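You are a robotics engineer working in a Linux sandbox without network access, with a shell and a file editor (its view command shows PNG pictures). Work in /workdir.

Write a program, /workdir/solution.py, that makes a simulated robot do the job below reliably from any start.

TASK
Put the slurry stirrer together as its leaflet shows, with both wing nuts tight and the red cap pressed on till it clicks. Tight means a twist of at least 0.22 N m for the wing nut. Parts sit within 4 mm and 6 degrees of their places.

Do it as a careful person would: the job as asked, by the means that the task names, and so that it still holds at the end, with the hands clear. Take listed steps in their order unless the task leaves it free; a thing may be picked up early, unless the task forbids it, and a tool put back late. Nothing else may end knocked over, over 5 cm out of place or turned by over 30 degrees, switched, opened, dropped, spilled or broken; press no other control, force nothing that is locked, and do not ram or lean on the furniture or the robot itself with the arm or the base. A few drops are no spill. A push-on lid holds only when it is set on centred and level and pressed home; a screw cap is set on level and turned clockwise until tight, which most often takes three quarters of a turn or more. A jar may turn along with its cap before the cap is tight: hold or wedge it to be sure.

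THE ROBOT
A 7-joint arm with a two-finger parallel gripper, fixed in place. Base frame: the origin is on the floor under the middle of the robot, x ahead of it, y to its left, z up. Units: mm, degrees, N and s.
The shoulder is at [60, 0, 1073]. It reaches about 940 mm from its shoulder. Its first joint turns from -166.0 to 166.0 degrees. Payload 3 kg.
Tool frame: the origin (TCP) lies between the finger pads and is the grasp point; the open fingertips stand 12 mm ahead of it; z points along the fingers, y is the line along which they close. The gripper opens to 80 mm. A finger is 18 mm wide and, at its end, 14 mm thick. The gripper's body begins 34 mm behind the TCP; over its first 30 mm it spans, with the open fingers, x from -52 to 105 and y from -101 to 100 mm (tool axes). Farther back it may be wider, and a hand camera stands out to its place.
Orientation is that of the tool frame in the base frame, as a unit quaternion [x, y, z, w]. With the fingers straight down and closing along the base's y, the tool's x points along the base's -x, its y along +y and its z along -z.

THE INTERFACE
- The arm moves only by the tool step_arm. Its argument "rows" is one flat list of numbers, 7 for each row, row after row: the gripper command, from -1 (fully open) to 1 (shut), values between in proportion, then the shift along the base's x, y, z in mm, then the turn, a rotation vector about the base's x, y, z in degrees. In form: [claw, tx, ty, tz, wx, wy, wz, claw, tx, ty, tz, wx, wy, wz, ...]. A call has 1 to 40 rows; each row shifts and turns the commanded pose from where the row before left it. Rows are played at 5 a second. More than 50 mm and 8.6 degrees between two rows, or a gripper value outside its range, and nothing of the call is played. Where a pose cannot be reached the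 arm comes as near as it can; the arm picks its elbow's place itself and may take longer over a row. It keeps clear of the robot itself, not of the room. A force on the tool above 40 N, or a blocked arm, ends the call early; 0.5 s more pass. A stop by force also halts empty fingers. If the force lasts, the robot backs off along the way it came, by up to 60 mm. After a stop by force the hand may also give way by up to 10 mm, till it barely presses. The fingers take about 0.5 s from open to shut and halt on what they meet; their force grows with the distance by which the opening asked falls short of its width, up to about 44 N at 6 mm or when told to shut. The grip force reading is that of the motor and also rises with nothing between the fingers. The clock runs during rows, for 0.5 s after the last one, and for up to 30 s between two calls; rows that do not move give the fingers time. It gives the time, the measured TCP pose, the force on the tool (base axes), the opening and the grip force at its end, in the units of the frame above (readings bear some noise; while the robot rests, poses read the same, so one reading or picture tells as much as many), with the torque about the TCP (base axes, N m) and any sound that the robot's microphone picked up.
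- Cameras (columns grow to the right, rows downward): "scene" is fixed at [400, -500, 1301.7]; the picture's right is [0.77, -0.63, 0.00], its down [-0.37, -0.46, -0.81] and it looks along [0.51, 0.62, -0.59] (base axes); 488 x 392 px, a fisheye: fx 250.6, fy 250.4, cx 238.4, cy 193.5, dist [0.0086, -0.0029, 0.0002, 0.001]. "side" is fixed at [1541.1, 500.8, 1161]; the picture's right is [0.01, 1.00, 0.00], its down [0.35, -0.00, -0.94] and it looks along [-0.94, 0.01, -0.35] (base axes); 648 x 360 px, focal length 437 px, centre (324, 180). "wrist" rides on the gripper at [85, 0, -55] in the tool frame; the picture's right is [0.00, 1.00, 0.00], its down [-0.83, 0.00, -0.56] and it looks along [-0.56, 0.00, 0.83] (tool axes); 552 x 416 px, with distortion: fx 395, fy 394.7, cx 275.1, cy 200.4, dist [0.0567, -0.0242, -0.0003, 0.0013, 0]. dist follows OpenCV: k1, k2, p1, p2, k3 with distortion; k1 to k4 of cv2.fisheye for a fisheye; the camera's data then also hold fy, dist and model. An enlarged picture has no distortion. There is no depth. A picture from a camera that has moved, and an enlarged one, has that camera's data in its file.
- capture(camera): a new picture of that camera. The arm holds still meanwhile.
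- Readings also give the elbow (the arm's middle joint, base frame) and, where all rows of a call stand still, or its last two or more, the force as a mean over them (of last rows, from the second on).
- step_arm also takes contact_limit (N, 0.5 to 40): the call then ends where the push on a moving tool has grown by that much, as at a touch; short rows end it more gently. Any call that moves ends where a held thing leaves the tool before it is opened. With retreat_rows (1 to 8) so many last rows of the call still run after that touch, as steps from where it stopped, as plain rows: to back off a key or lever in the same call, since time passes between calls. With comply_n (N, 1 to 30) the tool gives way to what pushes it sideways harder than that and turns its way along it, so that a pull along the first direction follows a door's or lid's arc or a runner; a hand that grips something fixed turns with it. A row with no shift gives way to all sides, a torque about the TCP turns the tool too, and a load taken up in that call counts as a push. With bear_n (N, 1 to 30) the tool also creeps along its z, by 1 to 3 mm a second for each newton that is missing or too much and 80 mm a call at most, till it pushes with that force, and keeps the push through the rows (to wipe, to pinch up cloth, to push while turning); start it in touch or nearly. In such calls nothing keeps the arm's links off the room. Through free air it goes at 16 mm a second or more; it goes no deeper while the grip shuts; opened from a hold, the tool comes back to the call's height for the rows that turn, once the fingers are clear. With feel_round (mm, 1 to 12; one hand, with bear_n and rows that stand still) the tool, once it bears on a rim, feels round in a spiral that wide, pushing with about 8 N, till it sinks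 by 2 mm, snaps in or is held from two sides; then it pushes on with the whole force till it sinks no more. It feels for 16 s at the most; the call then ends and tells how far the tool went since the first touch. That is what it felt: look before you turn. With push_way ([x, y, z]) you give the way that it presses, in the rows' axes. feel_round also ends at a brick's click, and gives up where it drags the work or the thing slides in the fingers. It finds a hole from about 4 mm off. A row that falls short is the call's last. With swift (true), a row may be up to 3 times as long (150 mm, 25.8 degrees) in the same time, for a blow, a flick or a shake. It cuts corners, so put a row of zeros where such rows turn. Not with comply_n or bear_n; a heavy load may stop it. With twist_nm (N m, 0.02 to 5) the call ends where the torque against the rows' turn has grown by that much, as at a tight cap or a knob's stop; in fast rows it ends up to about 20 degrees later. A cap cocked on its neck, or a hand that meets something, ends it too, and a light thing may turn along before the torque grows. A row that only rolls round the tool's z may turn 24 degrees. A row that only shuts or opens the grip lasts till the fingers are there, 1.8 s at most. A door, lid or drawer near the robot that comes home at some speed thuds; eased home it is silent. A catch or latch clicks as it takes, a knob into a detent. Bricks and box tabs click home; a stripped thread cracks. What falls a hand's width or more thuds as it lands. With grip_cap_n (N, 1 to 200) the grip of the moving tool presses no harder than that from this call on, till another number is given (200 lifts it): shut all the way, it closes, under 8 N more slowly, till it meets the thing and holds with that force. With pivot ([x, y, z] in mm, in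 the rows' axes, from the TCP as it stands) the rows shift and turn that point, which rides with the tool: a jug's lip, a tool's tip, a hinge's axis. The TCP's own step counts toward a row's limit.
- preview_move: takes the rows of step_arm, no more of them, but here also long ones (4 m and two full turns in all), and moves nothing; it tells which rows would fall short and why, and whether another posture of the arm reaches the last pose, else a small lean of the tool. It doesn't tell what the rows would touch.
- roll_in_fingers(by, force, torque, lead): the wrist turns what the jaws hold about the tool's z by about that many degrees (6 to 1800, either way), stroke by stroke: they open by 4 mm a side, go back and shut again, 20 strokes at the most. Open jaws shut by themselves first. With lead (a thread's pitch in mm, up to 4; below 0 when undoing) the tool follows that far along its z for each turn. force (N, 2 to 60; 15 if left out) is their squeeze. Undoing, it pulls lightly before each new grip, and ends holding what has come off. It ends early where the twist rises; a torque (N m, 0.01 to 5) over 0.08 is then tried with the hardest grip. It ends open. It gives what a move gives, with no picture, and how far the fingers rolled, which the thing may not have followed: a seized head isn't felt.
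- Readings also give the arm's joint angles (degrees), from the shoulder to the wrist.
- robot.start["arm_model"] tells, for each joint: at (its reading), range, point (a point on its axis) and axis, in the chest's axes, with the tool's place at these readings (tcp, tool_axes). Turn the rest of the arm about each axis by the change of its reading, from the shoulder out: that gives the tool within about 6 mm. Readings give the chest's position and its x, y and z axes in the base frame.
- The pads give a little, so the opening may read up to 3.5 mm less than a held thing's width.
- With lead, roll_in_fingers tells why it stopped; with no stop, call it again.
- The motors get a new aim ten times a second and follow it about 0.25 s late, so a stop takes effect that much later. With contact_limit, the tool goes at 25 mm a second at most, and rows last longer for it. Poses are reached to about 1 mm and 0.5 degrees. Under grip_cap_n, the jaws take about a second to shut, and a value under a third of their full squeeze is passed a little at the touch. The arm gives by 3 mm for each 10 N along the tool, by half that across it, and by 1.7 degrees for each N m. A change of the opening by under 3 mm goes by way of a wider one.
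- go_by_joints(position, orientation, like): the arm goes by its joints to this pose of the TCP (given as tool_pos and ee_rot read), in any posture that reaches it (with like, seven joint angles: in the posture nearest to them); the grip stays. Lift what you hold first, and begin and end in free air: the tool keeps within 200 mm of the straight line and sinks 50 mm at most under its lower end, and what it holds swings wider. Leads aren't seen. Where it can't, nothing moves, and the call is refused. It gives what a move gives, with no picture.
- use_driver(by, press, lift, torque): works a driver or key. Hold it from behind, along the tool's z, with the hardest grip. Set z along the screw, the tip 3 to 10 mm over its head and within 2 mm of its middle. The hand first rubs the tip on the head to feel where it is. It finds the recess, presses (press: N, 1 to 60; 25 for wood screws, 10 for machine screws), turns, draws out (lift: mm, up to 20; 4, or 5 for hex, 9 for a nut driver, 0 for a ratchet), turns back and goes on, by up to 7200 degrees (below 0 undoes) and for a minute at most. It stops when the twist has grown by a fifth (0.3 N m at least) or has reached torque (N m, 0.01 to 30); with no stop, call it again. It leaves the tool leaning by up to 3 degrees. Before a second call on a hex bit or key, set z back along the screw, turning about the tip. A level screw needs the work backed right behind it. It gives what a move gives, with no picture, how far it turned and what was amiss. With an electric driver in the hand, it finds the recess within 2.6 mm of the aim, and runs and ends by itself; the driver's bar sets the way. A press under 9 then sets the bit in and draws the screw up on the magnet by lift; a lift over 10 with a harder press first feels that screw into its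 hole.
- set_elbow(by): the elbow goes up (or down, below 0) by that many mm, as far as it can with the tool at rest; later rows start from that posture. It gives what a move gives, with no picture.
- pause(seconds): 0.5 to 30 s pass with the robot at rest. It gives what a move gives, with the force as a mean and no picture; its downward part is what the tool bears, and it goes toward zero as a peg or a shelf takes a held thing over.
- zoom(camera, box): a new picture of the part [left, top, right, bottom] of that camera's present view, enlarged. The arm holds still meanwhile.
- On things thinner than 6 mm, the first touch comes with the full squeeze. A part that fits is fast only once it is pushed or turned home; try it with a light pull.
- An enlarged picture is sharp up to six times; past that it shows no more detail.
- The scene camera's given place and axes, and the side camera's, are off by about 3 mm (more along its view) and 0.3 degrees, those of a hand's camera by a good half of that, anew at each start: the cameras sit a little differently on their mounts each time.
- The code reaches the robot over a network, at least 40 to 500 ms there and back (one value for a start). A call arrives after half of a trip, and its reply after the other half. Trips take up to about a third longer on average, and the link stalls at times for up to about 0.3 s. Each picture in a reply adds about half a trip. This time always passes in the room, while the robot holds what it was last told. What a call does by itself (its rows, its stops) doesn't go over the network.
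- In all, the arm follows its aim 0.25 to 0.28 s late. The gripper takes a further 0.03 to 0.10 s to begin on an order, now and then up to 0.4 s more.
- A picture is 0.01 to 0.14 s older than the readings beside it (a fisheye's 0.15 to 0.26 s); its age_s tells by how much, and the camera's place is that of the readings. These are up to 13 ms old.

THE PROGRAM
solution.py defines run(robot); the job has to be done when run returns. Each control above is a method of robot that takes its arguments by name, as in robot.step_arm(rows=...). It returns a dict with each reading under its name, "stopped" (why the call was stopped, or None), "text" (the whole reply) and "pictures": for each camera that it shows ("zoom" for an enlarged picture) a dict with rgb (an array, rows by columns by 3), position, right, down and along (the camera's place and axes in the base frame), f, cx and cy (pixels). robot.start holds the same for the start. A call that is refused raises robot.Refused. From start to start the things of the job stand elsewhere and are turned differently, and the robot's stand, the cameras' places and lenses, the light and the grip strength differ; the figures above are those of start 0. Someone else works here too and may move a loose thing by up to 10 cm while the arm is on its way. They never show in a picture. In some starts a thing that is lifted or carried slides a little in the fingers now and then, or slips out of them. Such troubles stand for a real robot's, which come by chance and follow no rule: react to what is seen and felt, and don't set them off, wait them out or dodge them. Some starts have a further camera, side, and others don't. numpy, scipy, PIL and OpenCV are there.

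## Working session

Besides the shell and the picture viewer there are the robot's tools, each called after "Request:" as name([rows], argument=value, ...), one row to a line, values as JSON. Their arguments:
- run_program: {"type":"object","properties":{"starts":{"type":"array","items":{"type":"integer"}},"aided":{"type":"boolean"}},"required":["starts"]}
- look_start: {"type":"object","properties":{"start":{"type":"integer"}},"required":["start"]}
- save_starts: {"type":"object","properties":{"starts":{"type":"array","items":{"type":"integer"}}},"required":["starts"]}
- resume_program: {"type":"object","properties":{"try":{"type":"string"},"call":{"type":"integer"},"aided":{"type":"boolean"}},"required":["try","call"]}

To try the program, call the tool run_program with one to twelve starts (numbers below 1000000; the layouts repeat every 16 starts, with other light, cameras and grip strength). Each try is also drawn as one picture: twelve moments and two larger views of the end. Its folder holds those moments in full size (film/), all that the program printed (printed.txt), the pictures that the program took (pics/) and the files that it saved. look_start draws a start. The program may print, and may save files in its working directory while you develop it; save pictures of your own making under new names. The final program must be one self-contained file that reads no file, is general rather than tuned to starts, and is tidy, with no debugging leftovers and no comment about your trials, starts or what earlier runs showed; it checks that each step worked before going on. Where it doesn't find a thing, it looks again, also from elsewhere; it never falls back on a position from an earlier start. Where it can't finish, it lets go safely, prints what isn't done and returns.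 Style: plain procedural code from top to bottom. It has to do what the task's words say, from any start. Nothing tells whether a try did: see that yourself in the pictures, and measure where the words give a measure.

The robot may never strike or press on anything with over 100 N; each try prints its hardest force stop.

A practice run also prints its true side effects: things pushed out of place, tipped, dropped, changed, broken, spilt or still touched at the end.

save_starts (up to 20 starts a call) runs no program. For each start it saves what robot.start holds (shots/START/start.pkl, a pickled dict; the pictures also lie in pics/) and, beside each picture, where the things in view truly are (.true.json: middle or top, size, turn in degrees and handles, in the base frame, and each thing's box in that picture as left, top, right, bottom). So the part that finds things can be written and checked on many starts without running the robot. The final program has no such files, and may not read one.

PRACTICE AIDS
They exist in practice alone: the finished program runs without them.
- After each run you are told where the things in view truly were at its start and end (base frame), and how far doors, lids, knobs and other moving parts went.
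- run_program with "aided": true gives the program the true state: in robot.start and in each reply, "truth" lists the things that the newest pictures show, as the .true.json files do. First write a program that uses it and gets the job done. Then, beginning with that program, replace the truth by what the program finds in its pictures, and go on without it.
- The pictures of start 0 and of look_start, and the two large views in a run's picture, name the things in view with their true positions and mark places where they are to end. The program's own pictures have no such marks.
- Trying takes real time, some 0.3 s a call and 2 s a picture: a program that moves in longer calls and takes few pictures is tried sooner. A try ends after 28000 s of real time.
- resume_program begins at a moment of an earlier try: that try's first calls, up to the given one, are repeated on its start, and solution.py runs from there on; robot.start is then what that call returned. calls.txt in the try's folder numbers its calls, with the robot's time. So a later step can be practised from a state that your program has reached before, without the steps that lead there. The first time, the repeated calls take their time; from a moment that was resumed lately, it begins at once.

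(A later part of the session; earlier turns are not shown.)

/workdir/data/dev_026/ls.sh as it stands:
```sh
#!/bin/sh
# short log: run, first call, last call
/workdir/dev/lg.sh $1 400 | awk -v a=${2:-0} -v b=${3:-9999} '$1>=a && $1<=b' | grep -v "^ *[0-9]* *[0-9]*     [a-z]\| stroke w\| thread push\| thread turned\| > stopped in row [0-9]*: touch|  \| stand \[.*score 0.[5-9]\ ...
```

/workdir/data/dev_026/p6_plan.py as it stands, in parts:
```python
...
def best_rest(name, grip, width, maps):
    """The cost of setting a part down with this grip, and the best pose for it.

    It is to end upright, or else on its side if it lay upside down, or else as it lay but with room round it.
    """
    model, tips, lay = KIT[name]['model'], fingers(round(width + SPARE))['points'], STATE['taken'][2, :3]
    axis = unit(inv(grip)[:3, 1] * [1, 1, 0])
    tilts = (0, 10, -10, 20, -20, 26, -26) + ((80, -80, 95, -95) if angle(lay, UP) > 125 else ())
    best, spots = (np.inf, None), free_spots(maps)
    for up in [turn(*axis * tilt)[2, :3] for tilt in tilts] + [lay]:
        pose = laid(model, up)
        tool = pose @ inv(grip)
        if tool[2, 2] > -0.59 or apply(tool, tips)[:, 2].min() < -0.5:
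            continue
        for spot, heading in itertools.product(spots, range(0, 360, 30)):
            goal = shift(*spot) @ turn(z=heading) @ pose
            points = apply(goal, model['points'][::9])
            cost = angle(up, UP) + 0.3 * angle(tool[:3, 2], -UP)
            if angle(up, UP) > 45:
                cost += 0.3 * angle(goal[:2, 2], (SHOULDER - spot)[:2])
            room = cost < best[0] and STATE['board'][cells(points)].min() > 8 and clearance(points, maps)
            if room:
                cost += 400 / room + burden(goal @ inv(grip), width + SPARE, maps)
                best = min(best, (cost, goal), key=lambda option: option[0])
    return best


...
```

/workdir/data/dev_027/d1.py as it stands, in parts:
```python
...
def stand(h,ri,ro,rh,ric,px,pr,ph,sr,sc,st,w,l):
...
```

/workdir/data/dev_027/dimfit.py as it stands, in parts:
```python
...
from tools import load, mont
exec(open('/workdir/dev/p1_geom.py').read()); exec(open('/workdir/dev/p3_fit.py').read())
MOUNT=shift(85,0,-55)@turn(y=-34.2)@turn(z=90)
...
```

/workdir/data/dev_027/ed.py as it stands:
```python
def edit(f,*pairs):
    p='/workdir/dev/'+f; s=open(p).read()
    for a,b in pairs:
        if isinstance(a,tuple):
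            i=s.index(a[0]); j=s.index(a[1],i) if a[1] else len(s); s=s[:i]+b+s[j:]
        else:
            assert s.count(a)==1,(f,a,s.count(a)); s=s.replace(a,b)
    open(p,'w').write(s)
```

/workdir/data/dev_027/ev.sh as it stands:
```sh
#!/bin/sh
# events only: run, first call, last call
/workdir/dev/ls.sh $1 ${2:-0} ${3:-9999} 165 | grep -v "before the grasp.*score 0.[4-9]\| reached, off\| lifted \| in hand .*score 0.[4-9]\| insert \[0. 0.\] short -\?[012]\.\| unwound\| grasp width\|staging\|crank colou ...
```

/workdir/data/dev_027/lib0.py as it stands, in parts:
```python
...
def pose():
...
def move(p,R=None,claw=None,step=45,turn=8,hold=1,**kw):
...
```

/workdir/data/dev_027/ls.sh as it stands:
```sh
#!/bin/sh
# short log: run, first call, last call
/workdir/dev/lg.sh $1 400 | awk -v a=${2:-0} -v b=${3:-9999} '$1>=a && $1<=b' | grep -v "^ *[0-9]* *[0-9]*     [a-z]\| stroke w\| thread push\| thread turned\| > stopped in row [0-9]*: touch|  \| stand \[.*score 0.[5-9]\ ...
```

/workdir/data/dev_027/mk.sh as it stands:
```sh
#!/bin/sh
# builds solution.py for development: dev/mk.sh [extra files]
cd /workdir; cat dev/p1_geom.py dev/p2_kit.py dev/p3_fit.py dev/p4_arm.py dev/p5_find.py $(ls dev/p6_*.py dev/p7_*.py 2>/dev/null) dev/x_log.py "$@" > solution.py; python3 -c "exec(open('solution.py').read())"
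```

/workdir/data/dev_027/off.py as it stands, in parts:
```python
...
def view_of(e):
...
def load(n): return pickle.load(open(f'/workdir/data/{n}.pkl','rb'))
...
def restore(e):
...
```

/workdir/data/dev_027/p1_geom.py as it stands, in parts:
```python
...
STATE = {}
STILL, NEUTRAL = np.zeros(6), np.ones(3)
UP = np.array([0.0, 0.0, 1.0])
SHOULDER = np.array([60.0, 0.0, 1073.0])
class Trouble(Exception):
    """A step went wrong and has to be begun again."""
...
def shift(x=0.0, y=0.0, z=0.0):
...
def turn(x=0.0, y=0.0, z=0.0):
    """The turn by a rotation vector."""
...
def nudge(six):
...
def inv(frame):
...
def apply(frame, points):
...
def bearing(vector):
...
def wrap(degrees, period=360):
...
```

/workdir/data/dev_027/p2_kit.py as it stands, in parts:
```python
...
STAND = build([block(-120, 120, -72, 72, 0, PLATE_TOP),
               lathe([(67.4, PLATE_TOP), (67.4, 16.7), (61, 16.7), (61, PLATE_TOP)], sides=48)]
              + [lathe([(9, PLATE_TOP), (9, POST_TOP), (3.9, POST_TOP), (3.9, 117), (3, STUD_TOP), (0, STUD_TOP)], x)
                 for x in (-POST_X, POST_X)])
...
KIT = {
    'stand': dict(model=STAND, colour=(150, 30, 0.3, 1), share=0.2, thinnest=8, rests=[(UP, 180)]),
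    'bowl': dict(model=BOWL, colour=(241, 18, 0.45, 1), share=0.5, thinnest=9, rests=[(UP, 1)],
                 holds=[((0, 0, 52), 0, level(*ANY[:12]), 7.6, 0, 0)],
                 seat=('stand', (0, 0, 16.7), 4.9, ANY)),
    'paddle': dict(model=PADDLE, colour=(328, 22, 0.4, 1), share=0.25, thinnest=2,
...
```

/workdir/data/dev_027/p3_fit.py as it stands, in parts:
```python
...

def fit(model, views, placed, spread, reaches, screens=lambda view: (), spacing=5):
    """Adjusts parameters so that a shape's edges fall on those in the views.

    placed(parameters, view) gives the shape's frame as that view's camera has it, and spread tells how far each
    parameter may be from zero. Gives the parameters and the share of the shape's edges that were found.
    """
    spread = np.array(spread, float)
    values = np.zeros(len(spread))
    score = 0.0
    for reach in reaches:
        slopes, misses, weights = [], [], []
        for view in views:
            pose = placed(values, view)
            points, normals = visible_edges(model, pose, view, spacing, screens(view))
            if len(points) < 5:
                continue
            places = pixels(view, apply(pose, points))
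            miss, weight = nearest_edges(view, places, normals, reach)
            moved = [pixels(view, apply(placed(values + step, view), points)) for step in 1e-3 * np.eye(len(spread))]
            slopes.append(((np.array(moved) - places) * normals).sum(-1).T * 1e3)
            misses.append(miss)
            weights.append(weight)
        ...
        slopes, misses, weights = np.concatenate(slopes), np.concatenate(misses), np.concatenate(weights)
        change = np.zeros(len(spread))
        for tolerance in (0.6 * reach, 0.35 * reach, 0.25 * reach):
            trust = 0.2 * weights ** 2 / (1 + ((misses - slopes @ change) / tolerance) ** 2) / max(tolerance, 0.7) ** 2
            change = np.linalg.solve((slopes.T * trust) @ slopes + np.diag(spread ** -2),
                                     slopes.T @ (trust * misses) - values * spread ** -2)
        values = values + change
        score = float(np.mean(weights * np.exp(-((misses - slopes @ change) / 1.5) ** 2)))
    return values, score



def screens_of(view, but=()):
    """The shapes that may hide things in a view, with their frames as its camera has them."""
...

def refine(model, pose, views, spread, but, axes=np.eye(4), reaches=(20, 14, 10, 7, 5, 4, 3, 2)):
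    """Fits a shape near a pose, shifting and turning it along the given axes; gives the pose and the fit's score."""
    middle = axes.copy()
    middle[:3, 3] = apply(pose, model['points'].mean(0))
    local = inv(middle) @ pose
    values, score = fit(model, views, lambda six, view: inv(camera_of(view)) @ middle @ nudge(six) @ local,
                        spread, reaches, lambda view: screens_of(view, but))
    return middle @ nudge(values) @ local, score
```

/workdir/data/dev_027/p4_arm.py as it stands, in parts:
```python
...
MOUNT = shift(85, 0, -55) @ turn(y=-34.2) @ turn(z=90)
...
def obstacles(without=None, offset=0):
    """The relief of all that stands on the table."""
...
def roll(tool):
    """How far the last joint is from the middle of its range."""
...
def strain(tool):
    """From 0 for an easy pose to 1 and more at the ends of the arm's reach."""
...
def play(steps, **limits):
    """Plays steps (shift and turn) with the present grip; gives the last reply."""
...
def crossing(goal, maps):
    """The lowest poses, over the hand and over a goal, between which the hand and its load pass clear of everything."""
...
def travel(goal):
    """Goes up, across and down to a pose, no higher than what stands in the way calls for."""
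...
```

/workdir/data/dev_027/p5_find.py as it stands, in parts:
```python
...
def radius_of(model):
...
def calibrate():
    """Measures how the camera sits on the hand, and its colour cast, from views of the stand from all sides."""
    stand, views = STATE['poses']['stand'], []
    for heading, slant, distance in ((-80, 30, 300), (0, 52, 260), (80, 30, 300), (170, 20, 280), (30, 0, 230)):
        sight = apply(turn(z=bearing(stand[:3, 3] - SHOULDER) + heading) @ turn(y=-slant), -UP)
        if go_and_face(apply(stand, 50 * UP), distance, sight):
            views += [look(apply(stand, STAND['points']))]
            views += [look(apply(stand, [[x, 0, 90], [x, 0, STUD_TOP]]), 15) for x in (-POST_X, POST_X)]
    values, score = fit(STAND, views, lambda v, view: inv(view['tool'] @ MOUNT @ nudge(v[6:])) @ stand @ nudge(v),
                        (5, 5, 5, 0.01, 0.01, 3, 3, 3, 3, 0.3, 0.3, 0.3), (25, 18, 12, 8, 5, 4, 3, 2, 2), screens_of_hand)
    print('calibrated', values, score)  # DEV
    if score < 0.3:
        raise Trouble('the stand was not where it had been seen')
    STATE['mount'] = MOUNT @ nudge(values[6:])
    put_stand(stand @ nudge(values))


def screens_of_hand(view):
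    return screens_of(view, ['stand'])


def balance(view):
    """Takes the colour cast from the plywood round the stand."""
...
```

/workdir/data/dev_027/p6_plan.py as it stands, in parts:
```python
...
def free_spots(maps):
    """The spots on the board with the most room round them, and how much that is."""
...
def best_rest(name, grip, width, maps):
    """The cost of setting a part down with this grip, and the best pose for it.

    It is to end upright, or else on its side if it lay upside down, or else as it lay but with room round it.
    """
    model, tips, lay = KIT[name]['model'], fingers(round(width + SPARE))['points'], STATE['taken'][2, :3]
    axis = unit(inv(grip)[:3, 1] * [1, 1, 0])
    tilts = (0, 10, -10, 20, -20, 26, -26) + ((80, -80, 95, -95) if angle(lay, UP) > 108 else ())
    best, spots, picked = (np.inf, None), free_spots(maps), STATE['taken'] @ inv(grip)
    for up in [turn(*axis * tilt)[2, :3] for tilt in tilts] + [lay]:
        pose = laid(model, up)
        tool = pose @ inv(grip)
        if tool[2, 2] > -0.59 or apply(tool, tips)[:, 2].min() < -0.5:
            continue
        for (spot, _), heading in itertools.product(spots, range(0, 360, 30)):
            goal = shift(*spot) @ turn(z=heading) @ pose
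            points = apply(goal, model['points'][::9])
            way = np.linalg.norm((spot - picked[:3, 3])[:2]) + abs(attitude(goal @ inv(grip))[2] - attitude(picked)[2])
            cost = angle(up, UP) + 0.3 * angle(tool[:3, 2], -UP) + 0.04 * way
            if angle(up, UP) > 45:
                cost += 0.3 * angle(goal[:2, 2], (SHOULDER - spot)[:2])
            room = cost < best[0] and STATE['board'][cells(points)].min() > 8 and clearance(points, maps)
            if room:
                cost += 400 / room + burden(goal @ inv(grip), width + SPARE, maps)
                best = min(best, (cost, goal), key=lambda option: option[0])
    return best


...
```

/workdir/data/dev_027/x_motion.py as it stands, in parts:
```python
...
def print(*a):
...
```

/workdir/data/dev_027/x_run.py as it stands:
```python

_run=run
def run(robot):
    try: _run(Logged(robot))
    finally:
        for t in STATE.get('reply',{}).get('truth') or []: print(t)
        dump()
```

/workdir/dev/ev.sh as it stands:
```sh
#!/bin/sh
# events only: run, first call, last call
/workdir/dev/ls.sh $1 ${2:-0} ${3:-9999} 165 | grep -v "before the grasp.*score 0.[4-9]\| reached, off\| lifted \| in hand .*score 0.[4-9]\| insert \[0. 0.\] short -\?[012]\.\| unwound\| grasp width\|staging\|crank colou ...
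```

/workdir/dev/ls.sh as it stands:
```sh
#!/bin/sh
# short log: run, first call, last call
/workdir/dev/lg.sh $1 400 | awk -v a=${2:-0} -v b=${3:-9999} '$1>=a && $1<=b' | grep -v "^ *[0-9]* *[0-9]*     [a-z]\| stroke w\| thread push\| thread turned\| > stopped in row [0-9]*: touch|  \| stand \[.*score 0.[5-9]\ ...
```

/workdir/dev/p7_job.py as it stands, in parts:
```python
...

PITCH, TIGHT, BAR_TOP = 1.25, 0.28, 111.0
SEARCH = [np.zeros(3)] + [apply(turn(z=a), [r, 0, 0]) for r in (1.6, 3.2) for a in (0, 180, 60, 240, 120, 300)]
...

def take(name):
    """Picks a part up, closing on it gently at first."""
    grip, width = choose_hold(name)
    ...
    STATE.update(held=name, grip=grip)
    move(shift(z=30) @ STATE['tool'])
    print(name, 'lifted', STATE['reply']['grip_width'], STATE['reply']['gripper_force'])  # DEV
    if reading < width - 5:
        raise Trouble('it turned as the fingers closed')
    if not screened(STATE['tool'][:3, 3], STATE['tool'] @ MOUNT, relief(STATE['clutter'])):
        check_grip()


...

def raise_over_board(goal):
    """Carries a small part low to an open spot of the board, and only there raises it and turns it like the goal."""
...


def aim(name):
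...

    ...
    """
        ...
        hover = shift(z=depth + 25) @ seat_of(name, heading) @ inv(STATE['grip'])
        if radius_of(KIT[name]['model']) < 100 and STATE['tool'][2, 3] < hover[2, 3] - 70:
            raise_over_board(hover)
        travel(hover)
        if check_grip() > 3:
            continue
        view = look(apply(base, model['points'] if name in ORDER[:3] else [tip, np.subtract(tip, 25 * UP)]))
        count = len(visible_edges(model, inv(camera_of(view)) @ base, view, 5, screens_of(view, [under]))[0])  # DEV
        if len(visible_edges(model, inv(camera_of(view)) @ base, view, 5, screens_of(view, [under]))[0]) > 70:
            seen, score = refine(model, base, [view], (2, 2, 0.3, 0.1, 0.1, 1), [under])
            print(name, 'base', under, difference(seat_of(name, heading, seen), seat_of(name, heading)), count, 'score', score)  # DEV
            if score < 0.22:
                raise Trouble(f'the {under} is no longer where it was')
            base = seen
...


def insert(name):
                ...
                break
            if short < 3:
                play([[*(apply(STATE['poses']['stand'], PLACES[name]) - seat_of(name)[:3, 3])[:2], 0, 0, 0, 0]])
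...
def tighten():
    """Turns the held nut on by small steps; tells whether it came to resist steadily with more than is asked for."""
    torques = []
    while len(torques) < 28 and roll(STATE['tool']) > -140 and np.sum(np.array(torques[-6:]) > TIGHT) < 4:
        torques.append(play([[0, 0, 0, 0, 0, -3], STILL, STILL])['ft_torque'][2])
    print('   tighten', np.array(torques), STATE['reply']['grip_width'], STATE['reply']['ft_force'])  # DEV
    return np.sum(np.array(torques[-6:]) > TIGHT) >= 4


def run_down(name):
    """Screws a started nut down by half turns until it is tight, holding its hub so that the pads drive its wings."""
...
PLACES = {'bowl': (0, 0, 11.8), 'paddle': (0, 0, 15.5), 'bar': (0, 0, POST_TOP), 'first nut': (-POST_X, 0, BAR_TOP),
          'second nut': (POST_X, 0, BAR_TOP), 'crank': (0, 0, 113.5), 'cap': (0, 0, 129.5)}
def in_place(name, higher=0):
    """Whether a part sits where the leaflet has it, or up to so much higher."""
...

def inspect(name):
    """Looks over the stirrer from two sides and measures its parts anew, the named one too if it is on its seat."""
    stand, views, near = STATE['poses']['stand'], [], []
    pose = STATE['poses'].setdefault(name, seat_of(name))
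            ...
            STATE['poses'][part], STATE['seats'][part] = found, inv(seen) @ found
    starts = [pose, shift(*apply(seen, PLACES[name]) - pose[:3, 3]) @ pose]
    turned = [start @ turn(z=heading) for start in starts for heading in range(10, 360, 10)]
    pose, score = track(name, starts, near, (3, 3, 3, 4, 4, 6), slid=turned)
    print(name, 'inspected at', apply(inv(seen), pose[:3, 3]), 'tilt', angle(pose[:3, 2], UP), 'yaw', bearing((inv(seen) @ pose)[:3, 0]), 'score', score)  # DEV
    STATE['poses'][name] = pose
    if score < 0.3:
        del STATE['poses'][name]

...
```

View /workdir/v/a.png

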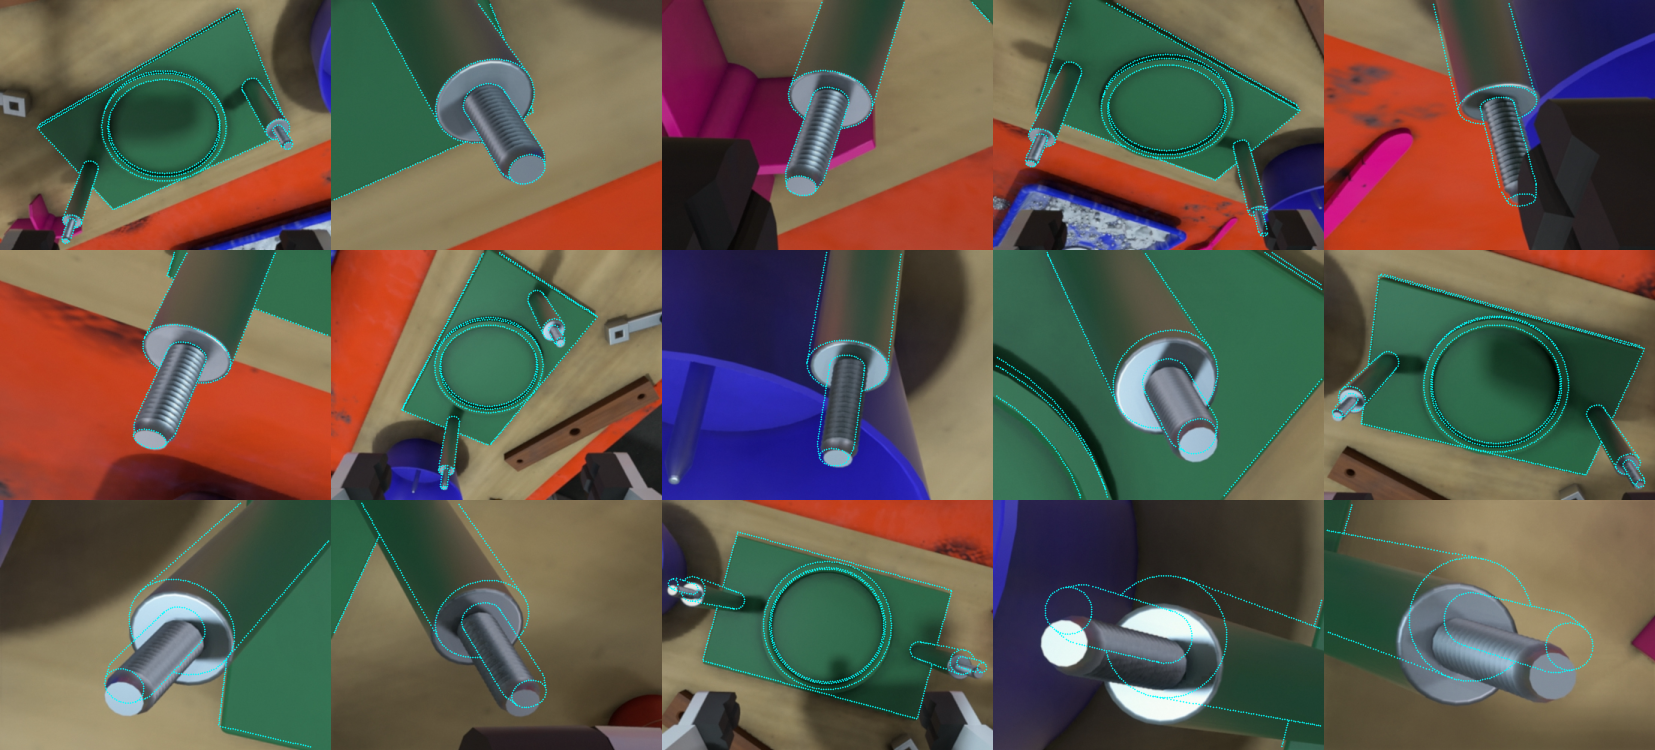

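```bash
cd /workdir; python3 - <<'E'
exec(open('dev/ed.py').read())
edit('p3_fit.py',("screens=lambda view: (), spacing=5):","screens, values=None):"),
("""    spread = np.array(spread, float)
    values = np.zeros(len(spread))
    score = 0.0
""","""    spread, score = np.array(spread, float), 0.0
    values = np.zeros(len(spread)) if values is None else values
"""),("view, spacing, screens(view))","view, 5, screens(view))"),
("    return values, score\n\n\n\n","    return values, score\n\n\n"))
edit('p5_find.py',(("    values, score = fit(STAND, views, lambda v","    print('calibrated'"),
"""    def placed(values, view):
        return inv(view['tool'] @ MOUNT @ nudge(values[6:])) @ stand @ nudge(values)
    values = None
    for chosen in (views[::3], views[::3], views, views):
        values, score = fit(STAND, chosen, placed, (5, 5, 5, 0.01, 0.01, 3, 3, 3, 4, 0.3, 0.3, 0.3),
                            (25, 18, 12, 8, 5, 4, 3, 2), lambda view: screens_of(view, ['stand']), values)
"""),("""def screens_of_hand(view):
    return screens_of(view, ['stand'])


""",""))
E
cat > /tmp/t.py <<'E'
exec(open('/workdir/dev/off.py').read())
import glob
for f in sorted(glob.glob('/workdir/runs/0[12]*/data.pkl')):
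    d=pickle.load(open(f,'rb'))
    E=[e for e in d['log'] if e['tag'][0]=='calibrate' and 'state' in e][:15]
    if not E: continue
    restore(E[0]); views=[view_of(e) for e in E]; stand=STATE['poses']['stand']
    def placed(values, view): return inv(view['tool'] @ MOUNT @ nudge(values[6:])) @ stand @ nudge(values)
    values = None; sc=[]
    for chosen in (views[::3], views[::3], views, views):
        values, score = fit(STAND, chosen, placed, (5, 5, 5, 0.01, 0.01, 3, 3, 3, 4, 0.3, 0.3, 0.3),
                            (25, 18, 12, 8, 5, 4, 3, 2), lambda view: screens_of(view, ['stand']), values); sc.append(score)
    print(f[14:25],len(views),values[6:],np.array(sc),'z',(stand@nudge(values))[2,3].round(1))
E
python3 /tmp/t.py
```

```text
014_start0/ 15 [ 0.78  0.38 -5.31  0.08 -0.2   0.08] [0.57 0.57 0.49 0.49] z 759.1
014_start10 15 [-0.54  0.73 -2.39  0.1   0.17  0.02] [0.57 0.57 0.52 0.52] z 759.1
014_start12 15 [-1.74  1.17  3.47  0.11  0.23  0.1 ] [0.6  0.6  0.55 0.55] z 759.2
016_start17 15 [-0.6   0.51  2.71 -0.04 -0.16  0.01] [0.61 0.61 0.55 0.55] z 759.1
016_start18 15 [-0.32  0.79 -1.81  0.17 -0.15  0.03] [0.6  0.6  0.57 0.57] z 759.0
016_start19 15 [ 0.17 -0.01  1.1   0.16 -0.01 -0.13] [0.57 0.57 0.54 0.54] z 758.8
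016_start20 15 [ 0.97 -1.9  -1.45  0.04 -0.02  0.13] [0.55 0.55 0.51 0.51] z 759.2
016_start21 15 [-2.55  0.7  -0.94  0.2   0.04 -0.  ] [0.59 0.59 0.55 0.55] z 758.5
016_start22 15 [-0.65 -1.96 -0.88 -0.07 -0.1   0.02] [0.59 0.59 0.57 0.57] z 758.4
016_start23 15 [-0.79 -1.46  0.27  0.18 -0.05  0.07] [0.6  0.6  0.56 0.56] z 758.8
016_start24 15 [-0.08  1.06 -0.23  0.1   0.07  0.12] [0.58 0.58 0.56 0.56] z 759.0
016_start25 15 [-0.46 -0.18  0.22 -0.22 -0.09  0.07] [0.55 0.55 0.52 0.52] z 758.9
016_start27 15 [-0.81 -2.58 -0.14  0.07 -0.    0.05] [0.57 0.57 0.54 0.54] z 759.0
016_start29 15 [ 0.28  1.75 -0.25  0.23 -0.03  0.15] [0.56 0.56 0.51 0.51] z 759.2
016_start30 15 [-0.57  0.83  0.96  0.11  0.13 -0.31] [0.58 0.58 0.52 0.52] z 759.2
018_start6/ 15 [-1.   -1.09 -0.86  0.24 -0.1  -0.16] [0.62 0.62 0.58 0.58] z 758.6
018_start7/ 15 [-0.18 -0.2   3.63  0.18 -0.08  0.08] [0.59 0.59 0.56 0.56] z 759.0
020_start7/ 15 [-0.36 -0.49  4.02  0.16 -0.02  0.03] [0.58 0.58 0.52 0.52] z 758.5
021_start32 15 [ 0.56 -1.9   0.66 -0.05 -0.1   0.1 ] [0.58 0.58 0.54 0.54] z 758.7
021_start33 15 [ 0.05 -0.76 -0.6  -0.04  0.1   0.01] [0.57 0.57 0.55 0.55] z 759.4
021_start35 15 [ 1.13 -0.23  0.01  0.03 -0.06  0.16] [0.59 0.59 0.52 0.52] z 759.4
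021_start37 15 [-0.52 -1.17  0.32 -0.1   0.19  0.18] [0.61 0.61 0.56 0.56] z 759.0
021_start41 15 [-1.99 -0.24  2.06  0.01 -0.01 -0.22] [0.59 0.59 0.53 0.53] z 758.5
021_start42 15 [-1.06 -0.96 -4.1   0.12  0.02  0.02] [0.6  0.6  0.54 0.54] z 759.1
021_start43 15 [ 0.66  0.77  1.02 -0.18 -0.01  0.08] [0.6  0.6  0.57 0.57] z 758.9
021_start46 15 [ 1.27  0.5  -2.62  0.1   0.15 -0.02] [0.6  0.6  0.57 0.57] z 758.5
025_start32 15 [ 0.67 -1.9   0.5  -0.06 -0.12  0.1 ] [0.58 0.58 0.54 0.54] z 758.9
025_start33 15 [ 0.05 -0.84 -0.51 -0.04  0.1   0.01] [0.57 0.57 0.56 0.56] z 759.2
025_start37 15 [-0.22 -1.24  0.4  -0.12  0.17  0.35] [0.6  0.6  0.56 0.56] z 758.8
025_start42 15 [-1.65 -1.42 -3.96  0.03  0.12 -0.09] [0.6  0.6  0.55 0.55] z 758.8
026_start32 15 [ 0.42 -1.95  0.55 -0.07 -0.07 -0.05] [0.58 0.58 0.52 0.52] z 759.0
026_start33 15 [ 0.09 -0.85 -0.19 -0.04  0.09  0.03] [0.58 0.58 0.57 0.57] z 759.0
026_start37 15 [-0.32 -1.19  0.4  -0.11  0.18  0.28] [0.6  0.6  0.57 0.57] z 758.8
026_start42 15 [-1.8  -1.36 -4.01  0.06  0.15 -0.12] [0.6  0.6  0.54 0.54] z 758.8
027_start34 15 [ 0.36  1.95  1.7   0.16 -0.16  0.32] [0.57 0.57 0.53 0.53] z 758.7
027_start36 15 [-1.87  3.26 -1.14 -0.01 -0.03 -0.23] [0.58 0.58 0.55 0.55] z 759.5
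027_start38 15 [ 0.37 -1.21 -3.1  -0.19 -0.29  0.09] [0.6  0.6  0.55 0.55] z 759.4
027_start40 15 [ 0.47 -0.4  -5.02  0.15 -0.21  0.39] [0.54 0.54 0.5  0.5 ] z 758.5
```

```bash
cd /workdir; for r in runs/02[01567]*/out.txt; do f=$(grep "lifted" $r | head -1 | awk '{print $NF}'); grep " tighten" $r | sed 's/  */ /g; s/\].*//; s/.*\[//' | awk -v r=${r:5:11} -v f=$f '{s=""; for(i=(NF>12?NF-11:1);i<=NF;i++) s=s" "$i; print r,f,NF,s}'; done; grep -h "inspected" runs/02[01567]*/out.txt | awk '{k=$3; if($3=="first"||$3=="second")k="nut"; s[k]=s[k]" "$NF} END{for(k in s)print k,s[k]}' | sed 's/ 0\./ /g'
```

```text
020_start7/  17  0.04 0.1 0.07 0.16 0.15 0.14 0.22 0.36 0.29 0.23 0.37 0.44
020_start7/  16  0.11 0.09 0.05 0.1 0.13 0.16 0.17 0.29 0.27 0.33 0.36 0.43
021_start33  19  0.13 0.12 0.17 0.2 0.15 0.25 0.28 0.28 0.29 0.35 0.46 0.39
021_start35  18  0.07 0.1 0.13 0.11 0.21 0.19 0.21 0.38 0.33 0.28 0.45 0.48
021_start35  18  0.06 0.2 0.09 0.21 0.18 0.24 0.36 0.3 0.18 0.28 0.4 0.59
021_start41  19  0.1 0.2 0.11 0.25 0.22 0.22 0.22 0.25 0.34 0.33 0.4 0.63
021_start41  20  0.09 0.19 0.21 0.2 0.17 0.13 0.21 0.19 0.3 0.35 0.56 0.59
021_start42  19  0.08 0.08 0.13 0.13 0.18 0.26 0.29 0.28 0.24 0.42 0.39 0.4
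021_start42  18  0.08 0.1 0.09 0.08 0.11 0.11 0.23 0.3 0.2 0.3 0.3 0.49
021_start43  19  0.11 0.14 0.12 0.15 0.29 0.13 0.12 0.21 0.45 0.37 0.58 0.38
021_start43  10  0.16 0.11 0.18 0.2 0.18 0.32 0.26 0.32 0.35 0.32
021_start46  19  0.1 0.12 0.12 0.24 0.23 0.16 0.26 0.2 0.29 0.44 0.49 0.56
021_start46  20  0.11 0.13 0.22 0.25 0.16 0.16 0.19 0.29 0.23 0.36 0.5 0.29
026_start32  9  0.15 0.19 0.14 0.2 0.32 0.26 0.35 0.41 0.37
026_start32  11  0.15 0.19 0.17 0.19 0.25 0.23 0.23 0.32 0.33 0.51 0.67
026_start33  17  0.14 0.08 0.1 0.19 0.21 0.26 0.33 0.38 0.16 0.34 0.28 0.52
026_start37  8  0.15 0.17 0.3 0.24 0.22 0.31 0.37 0.44
026_start37  17  -0.05 -0.06 0.08 0.12 0.09 0.17 0.14 0.16 0.19 0.21 0.17 0.29
026_start37  7  0.06 0.13 0.32 0.26 0.3 0.68 0.72
026_start42  18  0.06 0.14 0.06 0.14 0.13 0.13 0.2 0.25 0.31 0.33 0.37 0.34
026_start42  20  0.07 0.16 0.2 0.3 0.29 0.23 0.24 0.25 0.37 0.41 0.49 0.52
027_start34 11.50 28  0.26 0.23 0.2 0.21 0.18 0.22 0.18 0.15 0.16 0.16 0.22 0.23
027_start34 11.50 19  0.06 0.12 0.22 0.16 0.21 0.21 0.29 0.27 0.26 0.31 0.35 0.3
027_start34 11.50 18  0.1 0.12 0.17 0.17 0.19 0.22 0.27 0.21 0.3 0.39 0.3 0.4
027_start36 14.80 28  -0.04 -0.1 -0.15 0. 0.15 0.34 0.21 0.23 0.37 0.18 0.41 0.45
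027_start36 14.80 5  0.32 0.26 0.3 0.67 0.95
027_start36 14.80 9  0.21 0.17 0.25 0.24 0.34 0.19 0.35 0.41 0.56
027_start38 11.90 22  -0.1 0.06 0.21 0.27 0.4 0.26 0.23 0.22 0.46 0.57 0.47 0.6
027_start38 11.90 16  0.06 0.13 0.11 0.03 0.21 0.11 0.19 0.2 0.32 0.35 0.4 0.39
027_start40 16.70 20  0.07 0.19 0.19 0.11 0.2 0.2 0.26 0.32 0.25 0.38 0.5 0.56
027_start40 16.70 19  0.06 0.1 0.11 0.16 0.25 0.21 0.19 0.29 0.23 0.4 0.35 0.34
cap  54 53 49 57 59 51 53 09 59 13 49 13 47
nut  62 54 51 63 11 09 11 10 08 09 12 09 09 08 60 52 12 12 11 10 13 10 12 11 11 55 52 55 58 50 58 55 60 59 54 09 10 61 64 59 48 13 12 66 62 50 58 62 63 54 52 59 60 59 56 08 10 07 08 07 11 08 07 52 60 57 61 54 62 61 58 55 56 30 08 53 61 59 61 52 56 49 54 06 62 64 06 48 56 43 49
crank  52 55 12 20 52 13 14 11 13 54 57 08 08 08 07 10 08 08 48 11 49 09 06 07 09 47 10 11 09 11 11 49 44
paddle  69 65 67 71 71 69 68 71 67 67 65 69 68 65 67 69 61
bowl  58 56 55 56 60 16 57 59 59 57 56 12 55 60 59 54 56 58 52
bar  74 72 72 76 18 18 19 18 18 17 18 19 18 72 75 18 17 72 74 75 16 76 79 78 14 73 75 76 69
```

```bash
cd /workdir; python3 - <<'E'
exec(open('dev/ed.py').read())
edit('p7_job.py',
("PITCH, TIGHT, BAR_TOP = 1.25, 0.28, 111.0","PITCH, TIGHT, BAR_TOP = 1.25, 0.33, 111.0"),
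("def take(name):",'''def lift():
    """Lifts the held part; a small one is carried on, as low as it can be, to an open spot of the board."""
    maps, start, options = obstacles(), shift(z=30) @ STATE['tool'], []
    for spot, room in free_spots(maps) if radius_of(KIT[STATE['held']]['model']) < 60 else []:
        there = turn(z=wrap(bearing(spot - SHOULDER) - bearing(start[:3, 3] - SHOULDER))) @ start
        there[:2, 3] = spot[:2]
        if strain(there) < max(0.7, strain(start)):
            ends = crossing(there, maps)
            way, aside = np.linalg.norm((there - start)[:2, 3]), abs(apply(inv(STATE['poses']['stand']), spot)[1])
            options.append((ends[0][2, 3] + 0.1 * way + 0.4 * aside - 1.5 * room, ends))
    move(*min(options, key=lambda option: option[0], default=(0, [start]))[1])


def take(name):'''),
("""    move(shift(z=30) @ STATE['tool'])
    print(name, 'lifted', STATE['reply']['grip_width'], STATE['reply']['gripper_force'])  # DEV
    if reading < width - 5:
        raise Trouble('it turned as the fingers closed')
""","""    if reading < width - 5:
        raise Trouble('it turned as the fingers closed')
    lift()
    print(name, 'lifted', STATE['reply']['grip_width'], STATE['reply']['gripper_force'], 'to', apply(inv(STATE['poses']['stand']), STATE['tool'][:3, 3]).round())  # DEV
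"""),
(("def raise_over_board","def aim"),""),
("""        if radius_of(KIT[name]['model']) < 100 and STATE['tool'][2, 3] < hover[2, 3] - 70:
            raise_over_board(hover)
""","""        raised = shift(*(STATE['tool'] - hover)[:2, 3]) @ hover
        if STATE['tool'][2, 3] < hover[2, 3] - 70 and strain(raised) < 0.7:
            travel(raised)
"""),
("""np.subtract(tip, 25 * UP)]))""","""np.subtract(tip, 25 * UP)]), 15)"""),
("(2, 2, 0.3, 0.1, 0.1, 1), [under])","(2, 2, 0.3, 0.1, 0.1, 1), [under], first_reach=40)"),
("if score < 0.22:\n                raise Trouble(f'the {under}","if score < 0.2:\n                raise Trouble(f'the {under}"),
("            if short < 3:","            if short < (5 if depth > 20 else 3):"),
(("    torques = []\n    while len(torques) < 28","def run_down"),"""    torques = []
    while len(torques) < 28 and roll(STATE['tool']) > -140 and sum(torques[-4:]) < 4 * TIGHT:
        torques.append(play([[0, 0, 0, 0, 0, -3], STILL, STILL])['ft_torque'][2])
    print('   tighten', np.array(torques), STATE['reply']['grip_width'], STATE['reply']['ft_force'])  # DEV
    return sum(torques[-4:]) >= 4 * TIGHT


"""),
("""    starts = [pose, shift(*apply(seen, PLACES[name]) - pose[:3, 3]) @ pose]
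""","""    rises = (0, 3.5, 7) if 'nut' in name else (0,)
    starts = [pose] + [shift(*apply(seen, PLACES[name] + rise * UP) - pose[:3, 3]) @ pose for rise in rises]
"""),
("""    STATE['poses'][name] = pose
    if score < 0.3:
        del""","""    STATE['poses'][name] = pose
    if score < 0.36:
        del"""),
("""        inspect(name)
        return in_place(name)
    if name != 'cap'""","""        inspect(name)
        return in_place(name) and STATE['poses'][name][2, 3] < STATE['floor'] + BAR_TOP + 2
    if name != 'cap'"""),
)
edit('p3_fit.py',("axes=np.eye(4), reaches=(20, 14, 10, 7, 5, 4, 3, 2)):","axes=np.eye(4), first_reach=20):"),
("""    local = inv(middle) @ pose
""","""    local = inv(middle) @ pose
    reaches = [reach for reach in (40, 28, 20, 14, 10, 7, 5, 4, 3, 2) if reach <= first_reach]
"""))
edit('p6_plan.py',("model, tips, lay =","model, tips, lay ="),
("best, spots, picked = (np.inf, None), free_spots(maps), STATE['taken'] @ inv(grip)","best, spots = (np.inf, None), free_spots(maps)\n    picked = STATE['tool'] if STATE['held'] else STATE['taken'] @ inv(grip)"))
E
grep -n "reaches=" dev/p*.py; dev/mk.sh dev/x_run.py
```

```text
(no output)
```

Request:
run_program(starts=[48,49,44,45,47,56], aided=true)

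```text
start 48: the program ran to its end; ended at 1336 s after 748 calls; force stops 0; side effects: none; picture: runs/029_start48/film.png
truly, at the start (base frame, mm): small stirrer bowl middle [330.0, 778.0, 795.0], turned -45.0 degrees; stirrer paddle middle [681.0, 504.0, 820.0], turned -40.0 degrees; bridge bar middle [377.0, 511.0, 766.0], turned -43.0 degrees; crank middle [593.0, 237.0, 773.0], turned -174.0 degrees; wing nut middle [110.0, 654.0, 763.0], turned 165.0 degrees; shaft cap middle [370.0, 379.0, 759.0], turned -88.0 degrees; plywood work board middle [448.0, 582.0, 754.0], turned -45.0 degrees; stirrer stand middle [483.0, 617.0, 819.0], turned -45.0 degrees
truly, at the end (base frame, mm): small stirrer bowl middle [481.0, 619.0, 807.0], turned -27.0 degrees; stirrer paddle middle [481.0, 619.0, 836.0], turned 49.0 degrees; bridge bar middle [482.0, 618.0, 863.0], turned -45.0 degrees; crank middle [593.0, 237.0, 773.0], turned -174.0 degrees; wing nut middle [410.0, 690.0, 883.0], turned 73.0 degrees; wing nut middle [518.0, 620.0, 784.0], turned 81.0 degrees; shaft cap middle [370.0, 379.0, 759.0], turned -88.0 degrees

start 49: the program ran to its end; ended at 1174 s after 638 calls; force stops 0; side effects: none; picture: runs/029_start49/film.png
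truly, at the start (base frame, mm): small stirrer bowl middle [583.0, 417.0, 795.0], turned -90.0 degrees; stirrer paddle middle [675.0, -32.0, 820.0], turned 6.0 degrees; bridge bar middle [428.0, 195.0, 766.0], turned -88.0 degrees; crank middle [483.0, -16.0, 782.0], turned -100.0 degrees; wing nut middle [467.0, 524.0, 759.0], turned -4.0 degrees; wing nut middle [342.0, 238.0, 763.0], turned 73.0 degrees; shaft cap middle [561.0, 5.0, 768.0], turned 6.0 degrees; plywood work board middle [528.0, 195.0, 754.0], turned -90.0 degrees; stirrer stand middle [578.0, 195.0, 819.0], turned -90.0 degrees
truly, at the end (base frame, mm): small stirrer bowl middle [579.0, 196.0, 807.0], turned -75.0 degrees; stirrer paddle middle [579.0, 195.0, 836.0], turned 91.0 degrees; bridge bar middle [578.0, 196.0, 863.0], turned -90.0 degrees; crank middle [579.0, 168.0, 895.0], turned -90.0 degrees; wing nut middle [578.0, 298.0, 883.0], turned 93.0 degrees; wing nut middle [578.0, 94.0, 883.0], turned 15.0 degrees; shaft cap middle [579.0, 195.0, 898.0], turned 5.0 degrees; stirrer stand middle [578.0, 196.0, 819.0], turned -90.0 degrees; plywood work board middle [528.0, 195.0, 754.0], turned -90.0 degrees

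start 44: the program ran to its end; ended at 762 s after 483 calls; force stops 0; side effects: none; picture: runs/029_start44/film.png
truly, at the start (base frame, mm): small stirrer bowl middle [259.0, 778.0, 795.0], turned -45.0 degrees; stirrer paddle middle [582.0, 483.0, 820.0], turned -25.0 degrees; bridge bar middle [260.0, 460.0, 765.0], turned -43.0 degrees; crank middle [523.0, 356.0, 782.0], turned -143.0 degrees; wing nut middle [98.0, 695.0, 772.0], turned 38.0 degrees; wing nut middle [306.0, 515.0, 772.0], turned -2.0 degrees; shaft cap middle [381.0, 367.0, 768.0], turned 58.0 degrees
truly, at the end (base frame, mm): small stirrer bowl middle [410.0, 620.0, 807.0], turned -31.0 degrees; stirrer paddle middle [410.0, 619.0, 836.0], turned 44.0 degrees; bridge bar middle [411.0, 619.0, 863.0], turned -45.0 degrees; crank middle [428.0, 599.0, 895.0], turned -46.0 degrees; wing nut middle [340.0, 692.0, 883.0], turned 72.0 degrees; wing nut middle [483.0, 546.0, 883.0], turned 60.0 degrees; shaft cap middle [410.0, 619.0, 898.0], turned 20.0 degrees; stirrer stand middle [412.0, 619.0, 819.0], turned -45.0 degrees; plywood work board middle [377.0, 582.0, 754.0], turned -45.0 degrees

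start 45: the program ran to its end; ended at 948 s after 479 calls; force stops 0; side effects: none; picture: runs/029_start45/film.png
truly, at the start (base frame, mm): small stirrer bowl middle [188.0, 636.0, 795.0], turned -45.0 degrees; stirrer paddle middle [598.0, 415.0, 817.0], turned -76.0 degrees; bridge bar middle [235.0, 370.0, 766.0], turned -43.0 degrees; crank middle [424.0, 260.0, 782.0], turned -55.0 degrees; wing nut middle [83.0, 386.0, 763.0], turned -32.0 degrees; wing nut middle [206.0, 261.0, 763.0], turned -42.0 degrees; shaft cap middle [404.0, 161.0, 768.0], turned -50.0 degrees; low brown carton middle [-30.0, 783.0, 797.0], turned 135.0 degrees; plywood work board middle [306.0, 441.0, 754.0], turned -45.0 degrees; stirrer stand middle [342.0, 476.0, 819.0], turned -45.0 degrees
truly, at the end (base frame, mm): small stirrer bowl middle [343.0, 476.0, 807.0], turned -30.0 degrees; stirrer paddle middle [342.0, 476.0, 836.0], turned -44.0 degrees; bridge bar middle [342.0, 477.0, 863.0], turned -45.0 degrees; crank middle [361.0, 457.0, 895.0], turned -44.0 degrees; wing nut middle [413.0, 403.0, 883.0], turned -121.0 degrees; wing nut middle [270.0, 549.0, 883.0], turned 74.0 degrees; shaft cap middle [342.0, 476.0, 898.0], turned 102.0 degrees; stirrer stand middle [342.0, 476.0, 819.0], turned -45.0 degrees; plywood work board middle [306.0, 440.0, 754.0], turned -45.0 degrees

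start 47: the program ran to its end; ended at 971 s after 568 calls; force stops 0; side effects: none; picture: runs/029_start47/film.png
truly, at the start (base frame, mm): small stirrer bowl middle [325.0, 796.0, 795.0], turned -32.0 degrees; stirrer paddle middle [637.0, 501.0, 820.0], turned 42.0 degrees; bridge bar middle [376.0, 441.0, 766.0], turned -62.0 degrees; crank middle [438.0, 524.0, 782.0], turned -43.0 degrees; wing nut middle [111.0, 653.0, 763.0], turned 90.0 degrees; wing nut middle [247.0, 531.0, 765.0], turned -115.0 degrees; shaft cap middle [614.0, 353.0, 768.0], turned -134.0 degrees
truly, at the end (base frame, mm): small stirrer bowl middle [484.0, 617.0, 807.0], turned 131.0 degrees; stirrer paddle middle [484.0, 617.0, 836.0], turned -46.0 degrees; bridge bar middle [484.0, 618.0, 863.0], turned -45.0 degrees; crank middle [503.0, 598.0, 895.0], turned -46.0 degrees; wing nut middle [556.0, 545.0, 883.0], turned 61.0 degrees; wing nut middle [412.0, 689.0, 883.0], turned -103.0 degrees; shaft cap middle [484.0, 617.0, 898.0], turned 16.0 degrees; stirrer stand middle [484.0, 617.0, 819.0], turned -45.0 degrees; plywood work board middle [448.0, 582.0, 754.0], turned -45.0 degrees

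start 56: the program ran to its end; ended at 1150 s after 526 calls; force stops 0; side effects: none; picture: runs/029_start56/film.png
truly, at the start (base frame, mm): small stirrer bowl middle [583.0, 617.0, 795.0], turned -90.0 degrees; stirrer paddle middle [626.0, 180.0, 820.0], turned -26.0 degrees; bridge bar middle [412.0, 424.0, 766.0], turned 70.0 degrees; crank middle [455.0, 257.0, 782.0], turned -132.0 degrees; wing nut middle [397.0, 697.0, 772.0], turned -94.0 degrees; wing nut middle [408.0, 652.0, 772.0], turned 4.0 degrees; shaft cap middle [505.0, 168.0, 768.0], turned -97.0 degrees; stirrer leaflet middle [619.0, -176.0, 883.0], turned -72.0 degrees
truly, at the end (base frame, mm): small stirrer bowl middle [577.0, 396.0, 807.0], turned -75.0 degrees; stirrer paddle middle [577.0, 395.0, 836.0], turned -91.0 degrees; bridge bar middle [579.0, 394.0, 863.0], turned 89.0 degrees; crank middle [576.0, 368.0, 895.0], turned -91.0 degrees; wing nut middle [577.0, 292.0, 883.0], turned 118.0 degrees; wing nut middle [579.0, 496.0, 883.0], turned 49.0 degrees; shaft cap middle [577.0, 395.0, 898.0], turned -40.0 degrees; stirrer stand middle [578.0, 394.0, 819.0], turned -91.0 degrees; plywood work board middle [528.0, 395.0, 754.0], turned -90.0 degrees
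```

```bash
cd /workdir; dev/ev.sh 029_start48 | cut -c1-190
```

```text
 92 162 bowl hold 7.60 [0 -0 52] cost 30.52 pick [15 0 90] place [14 4 105] at [0 -0 12] tilt 0
 123 225 DONE bowl
 124 225 paddle hold 12 [-1 1 94] cost 21.41 pick [2 -15 5] place [15 0 90] at [-2 -2 15] tilt 0
 153 276 DONE paddle
 154 276 bar hold 38 [91 0 14] cost 54.38 pick [5 5 137] place [5 5 135] at [0 -0 97] tilt 0
 190 335 DONE bar
 191 335 first nut hold 18 [-3 -1 16] cost 94.19 pick [19 13 123] place [16 16 135] at [-216 -120 -0] tilt 0
 206 374 first nut set down; cost 24.47 lowest 0.48
 214 387 first nut hold 42 [0 -0 21] cost 19.97 pick [0 0 180] place [-0 0 195] at [-102 -0 118] tilt 0
 315 560 tighten [-0.03 -0.09 0.07 0.04 0.18 0.15 0.1 0.26 0.32 0.44 0.55] 17.50 [3.3, -1.7, -0.2]
 324 570 DONE first nut
 325 570 second nut hold 42 [-0 0 23] cost 60.17 pick [7 0 90] place [-0 7 180] at [102 -0 118] tilt 0
 339 608 > stopped in row 10: the held thing left the tool| [1.7, -1.6, -0.6] 0.50
 339 608 The second nut: it slipped out of the fingers.
 438 767 The second nut: it is nowhere to be seen.
 544 957 The second nut: it is nowhere to be seen.
 642 1134 The second nut: it is nowhere to be seen.
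 744 1319 The second nut: it is nowhere to be seen.
 744 1319 Stopping: the second nut could not be dealt with.
 748 1336 Not done: second nut, crank, cap
```

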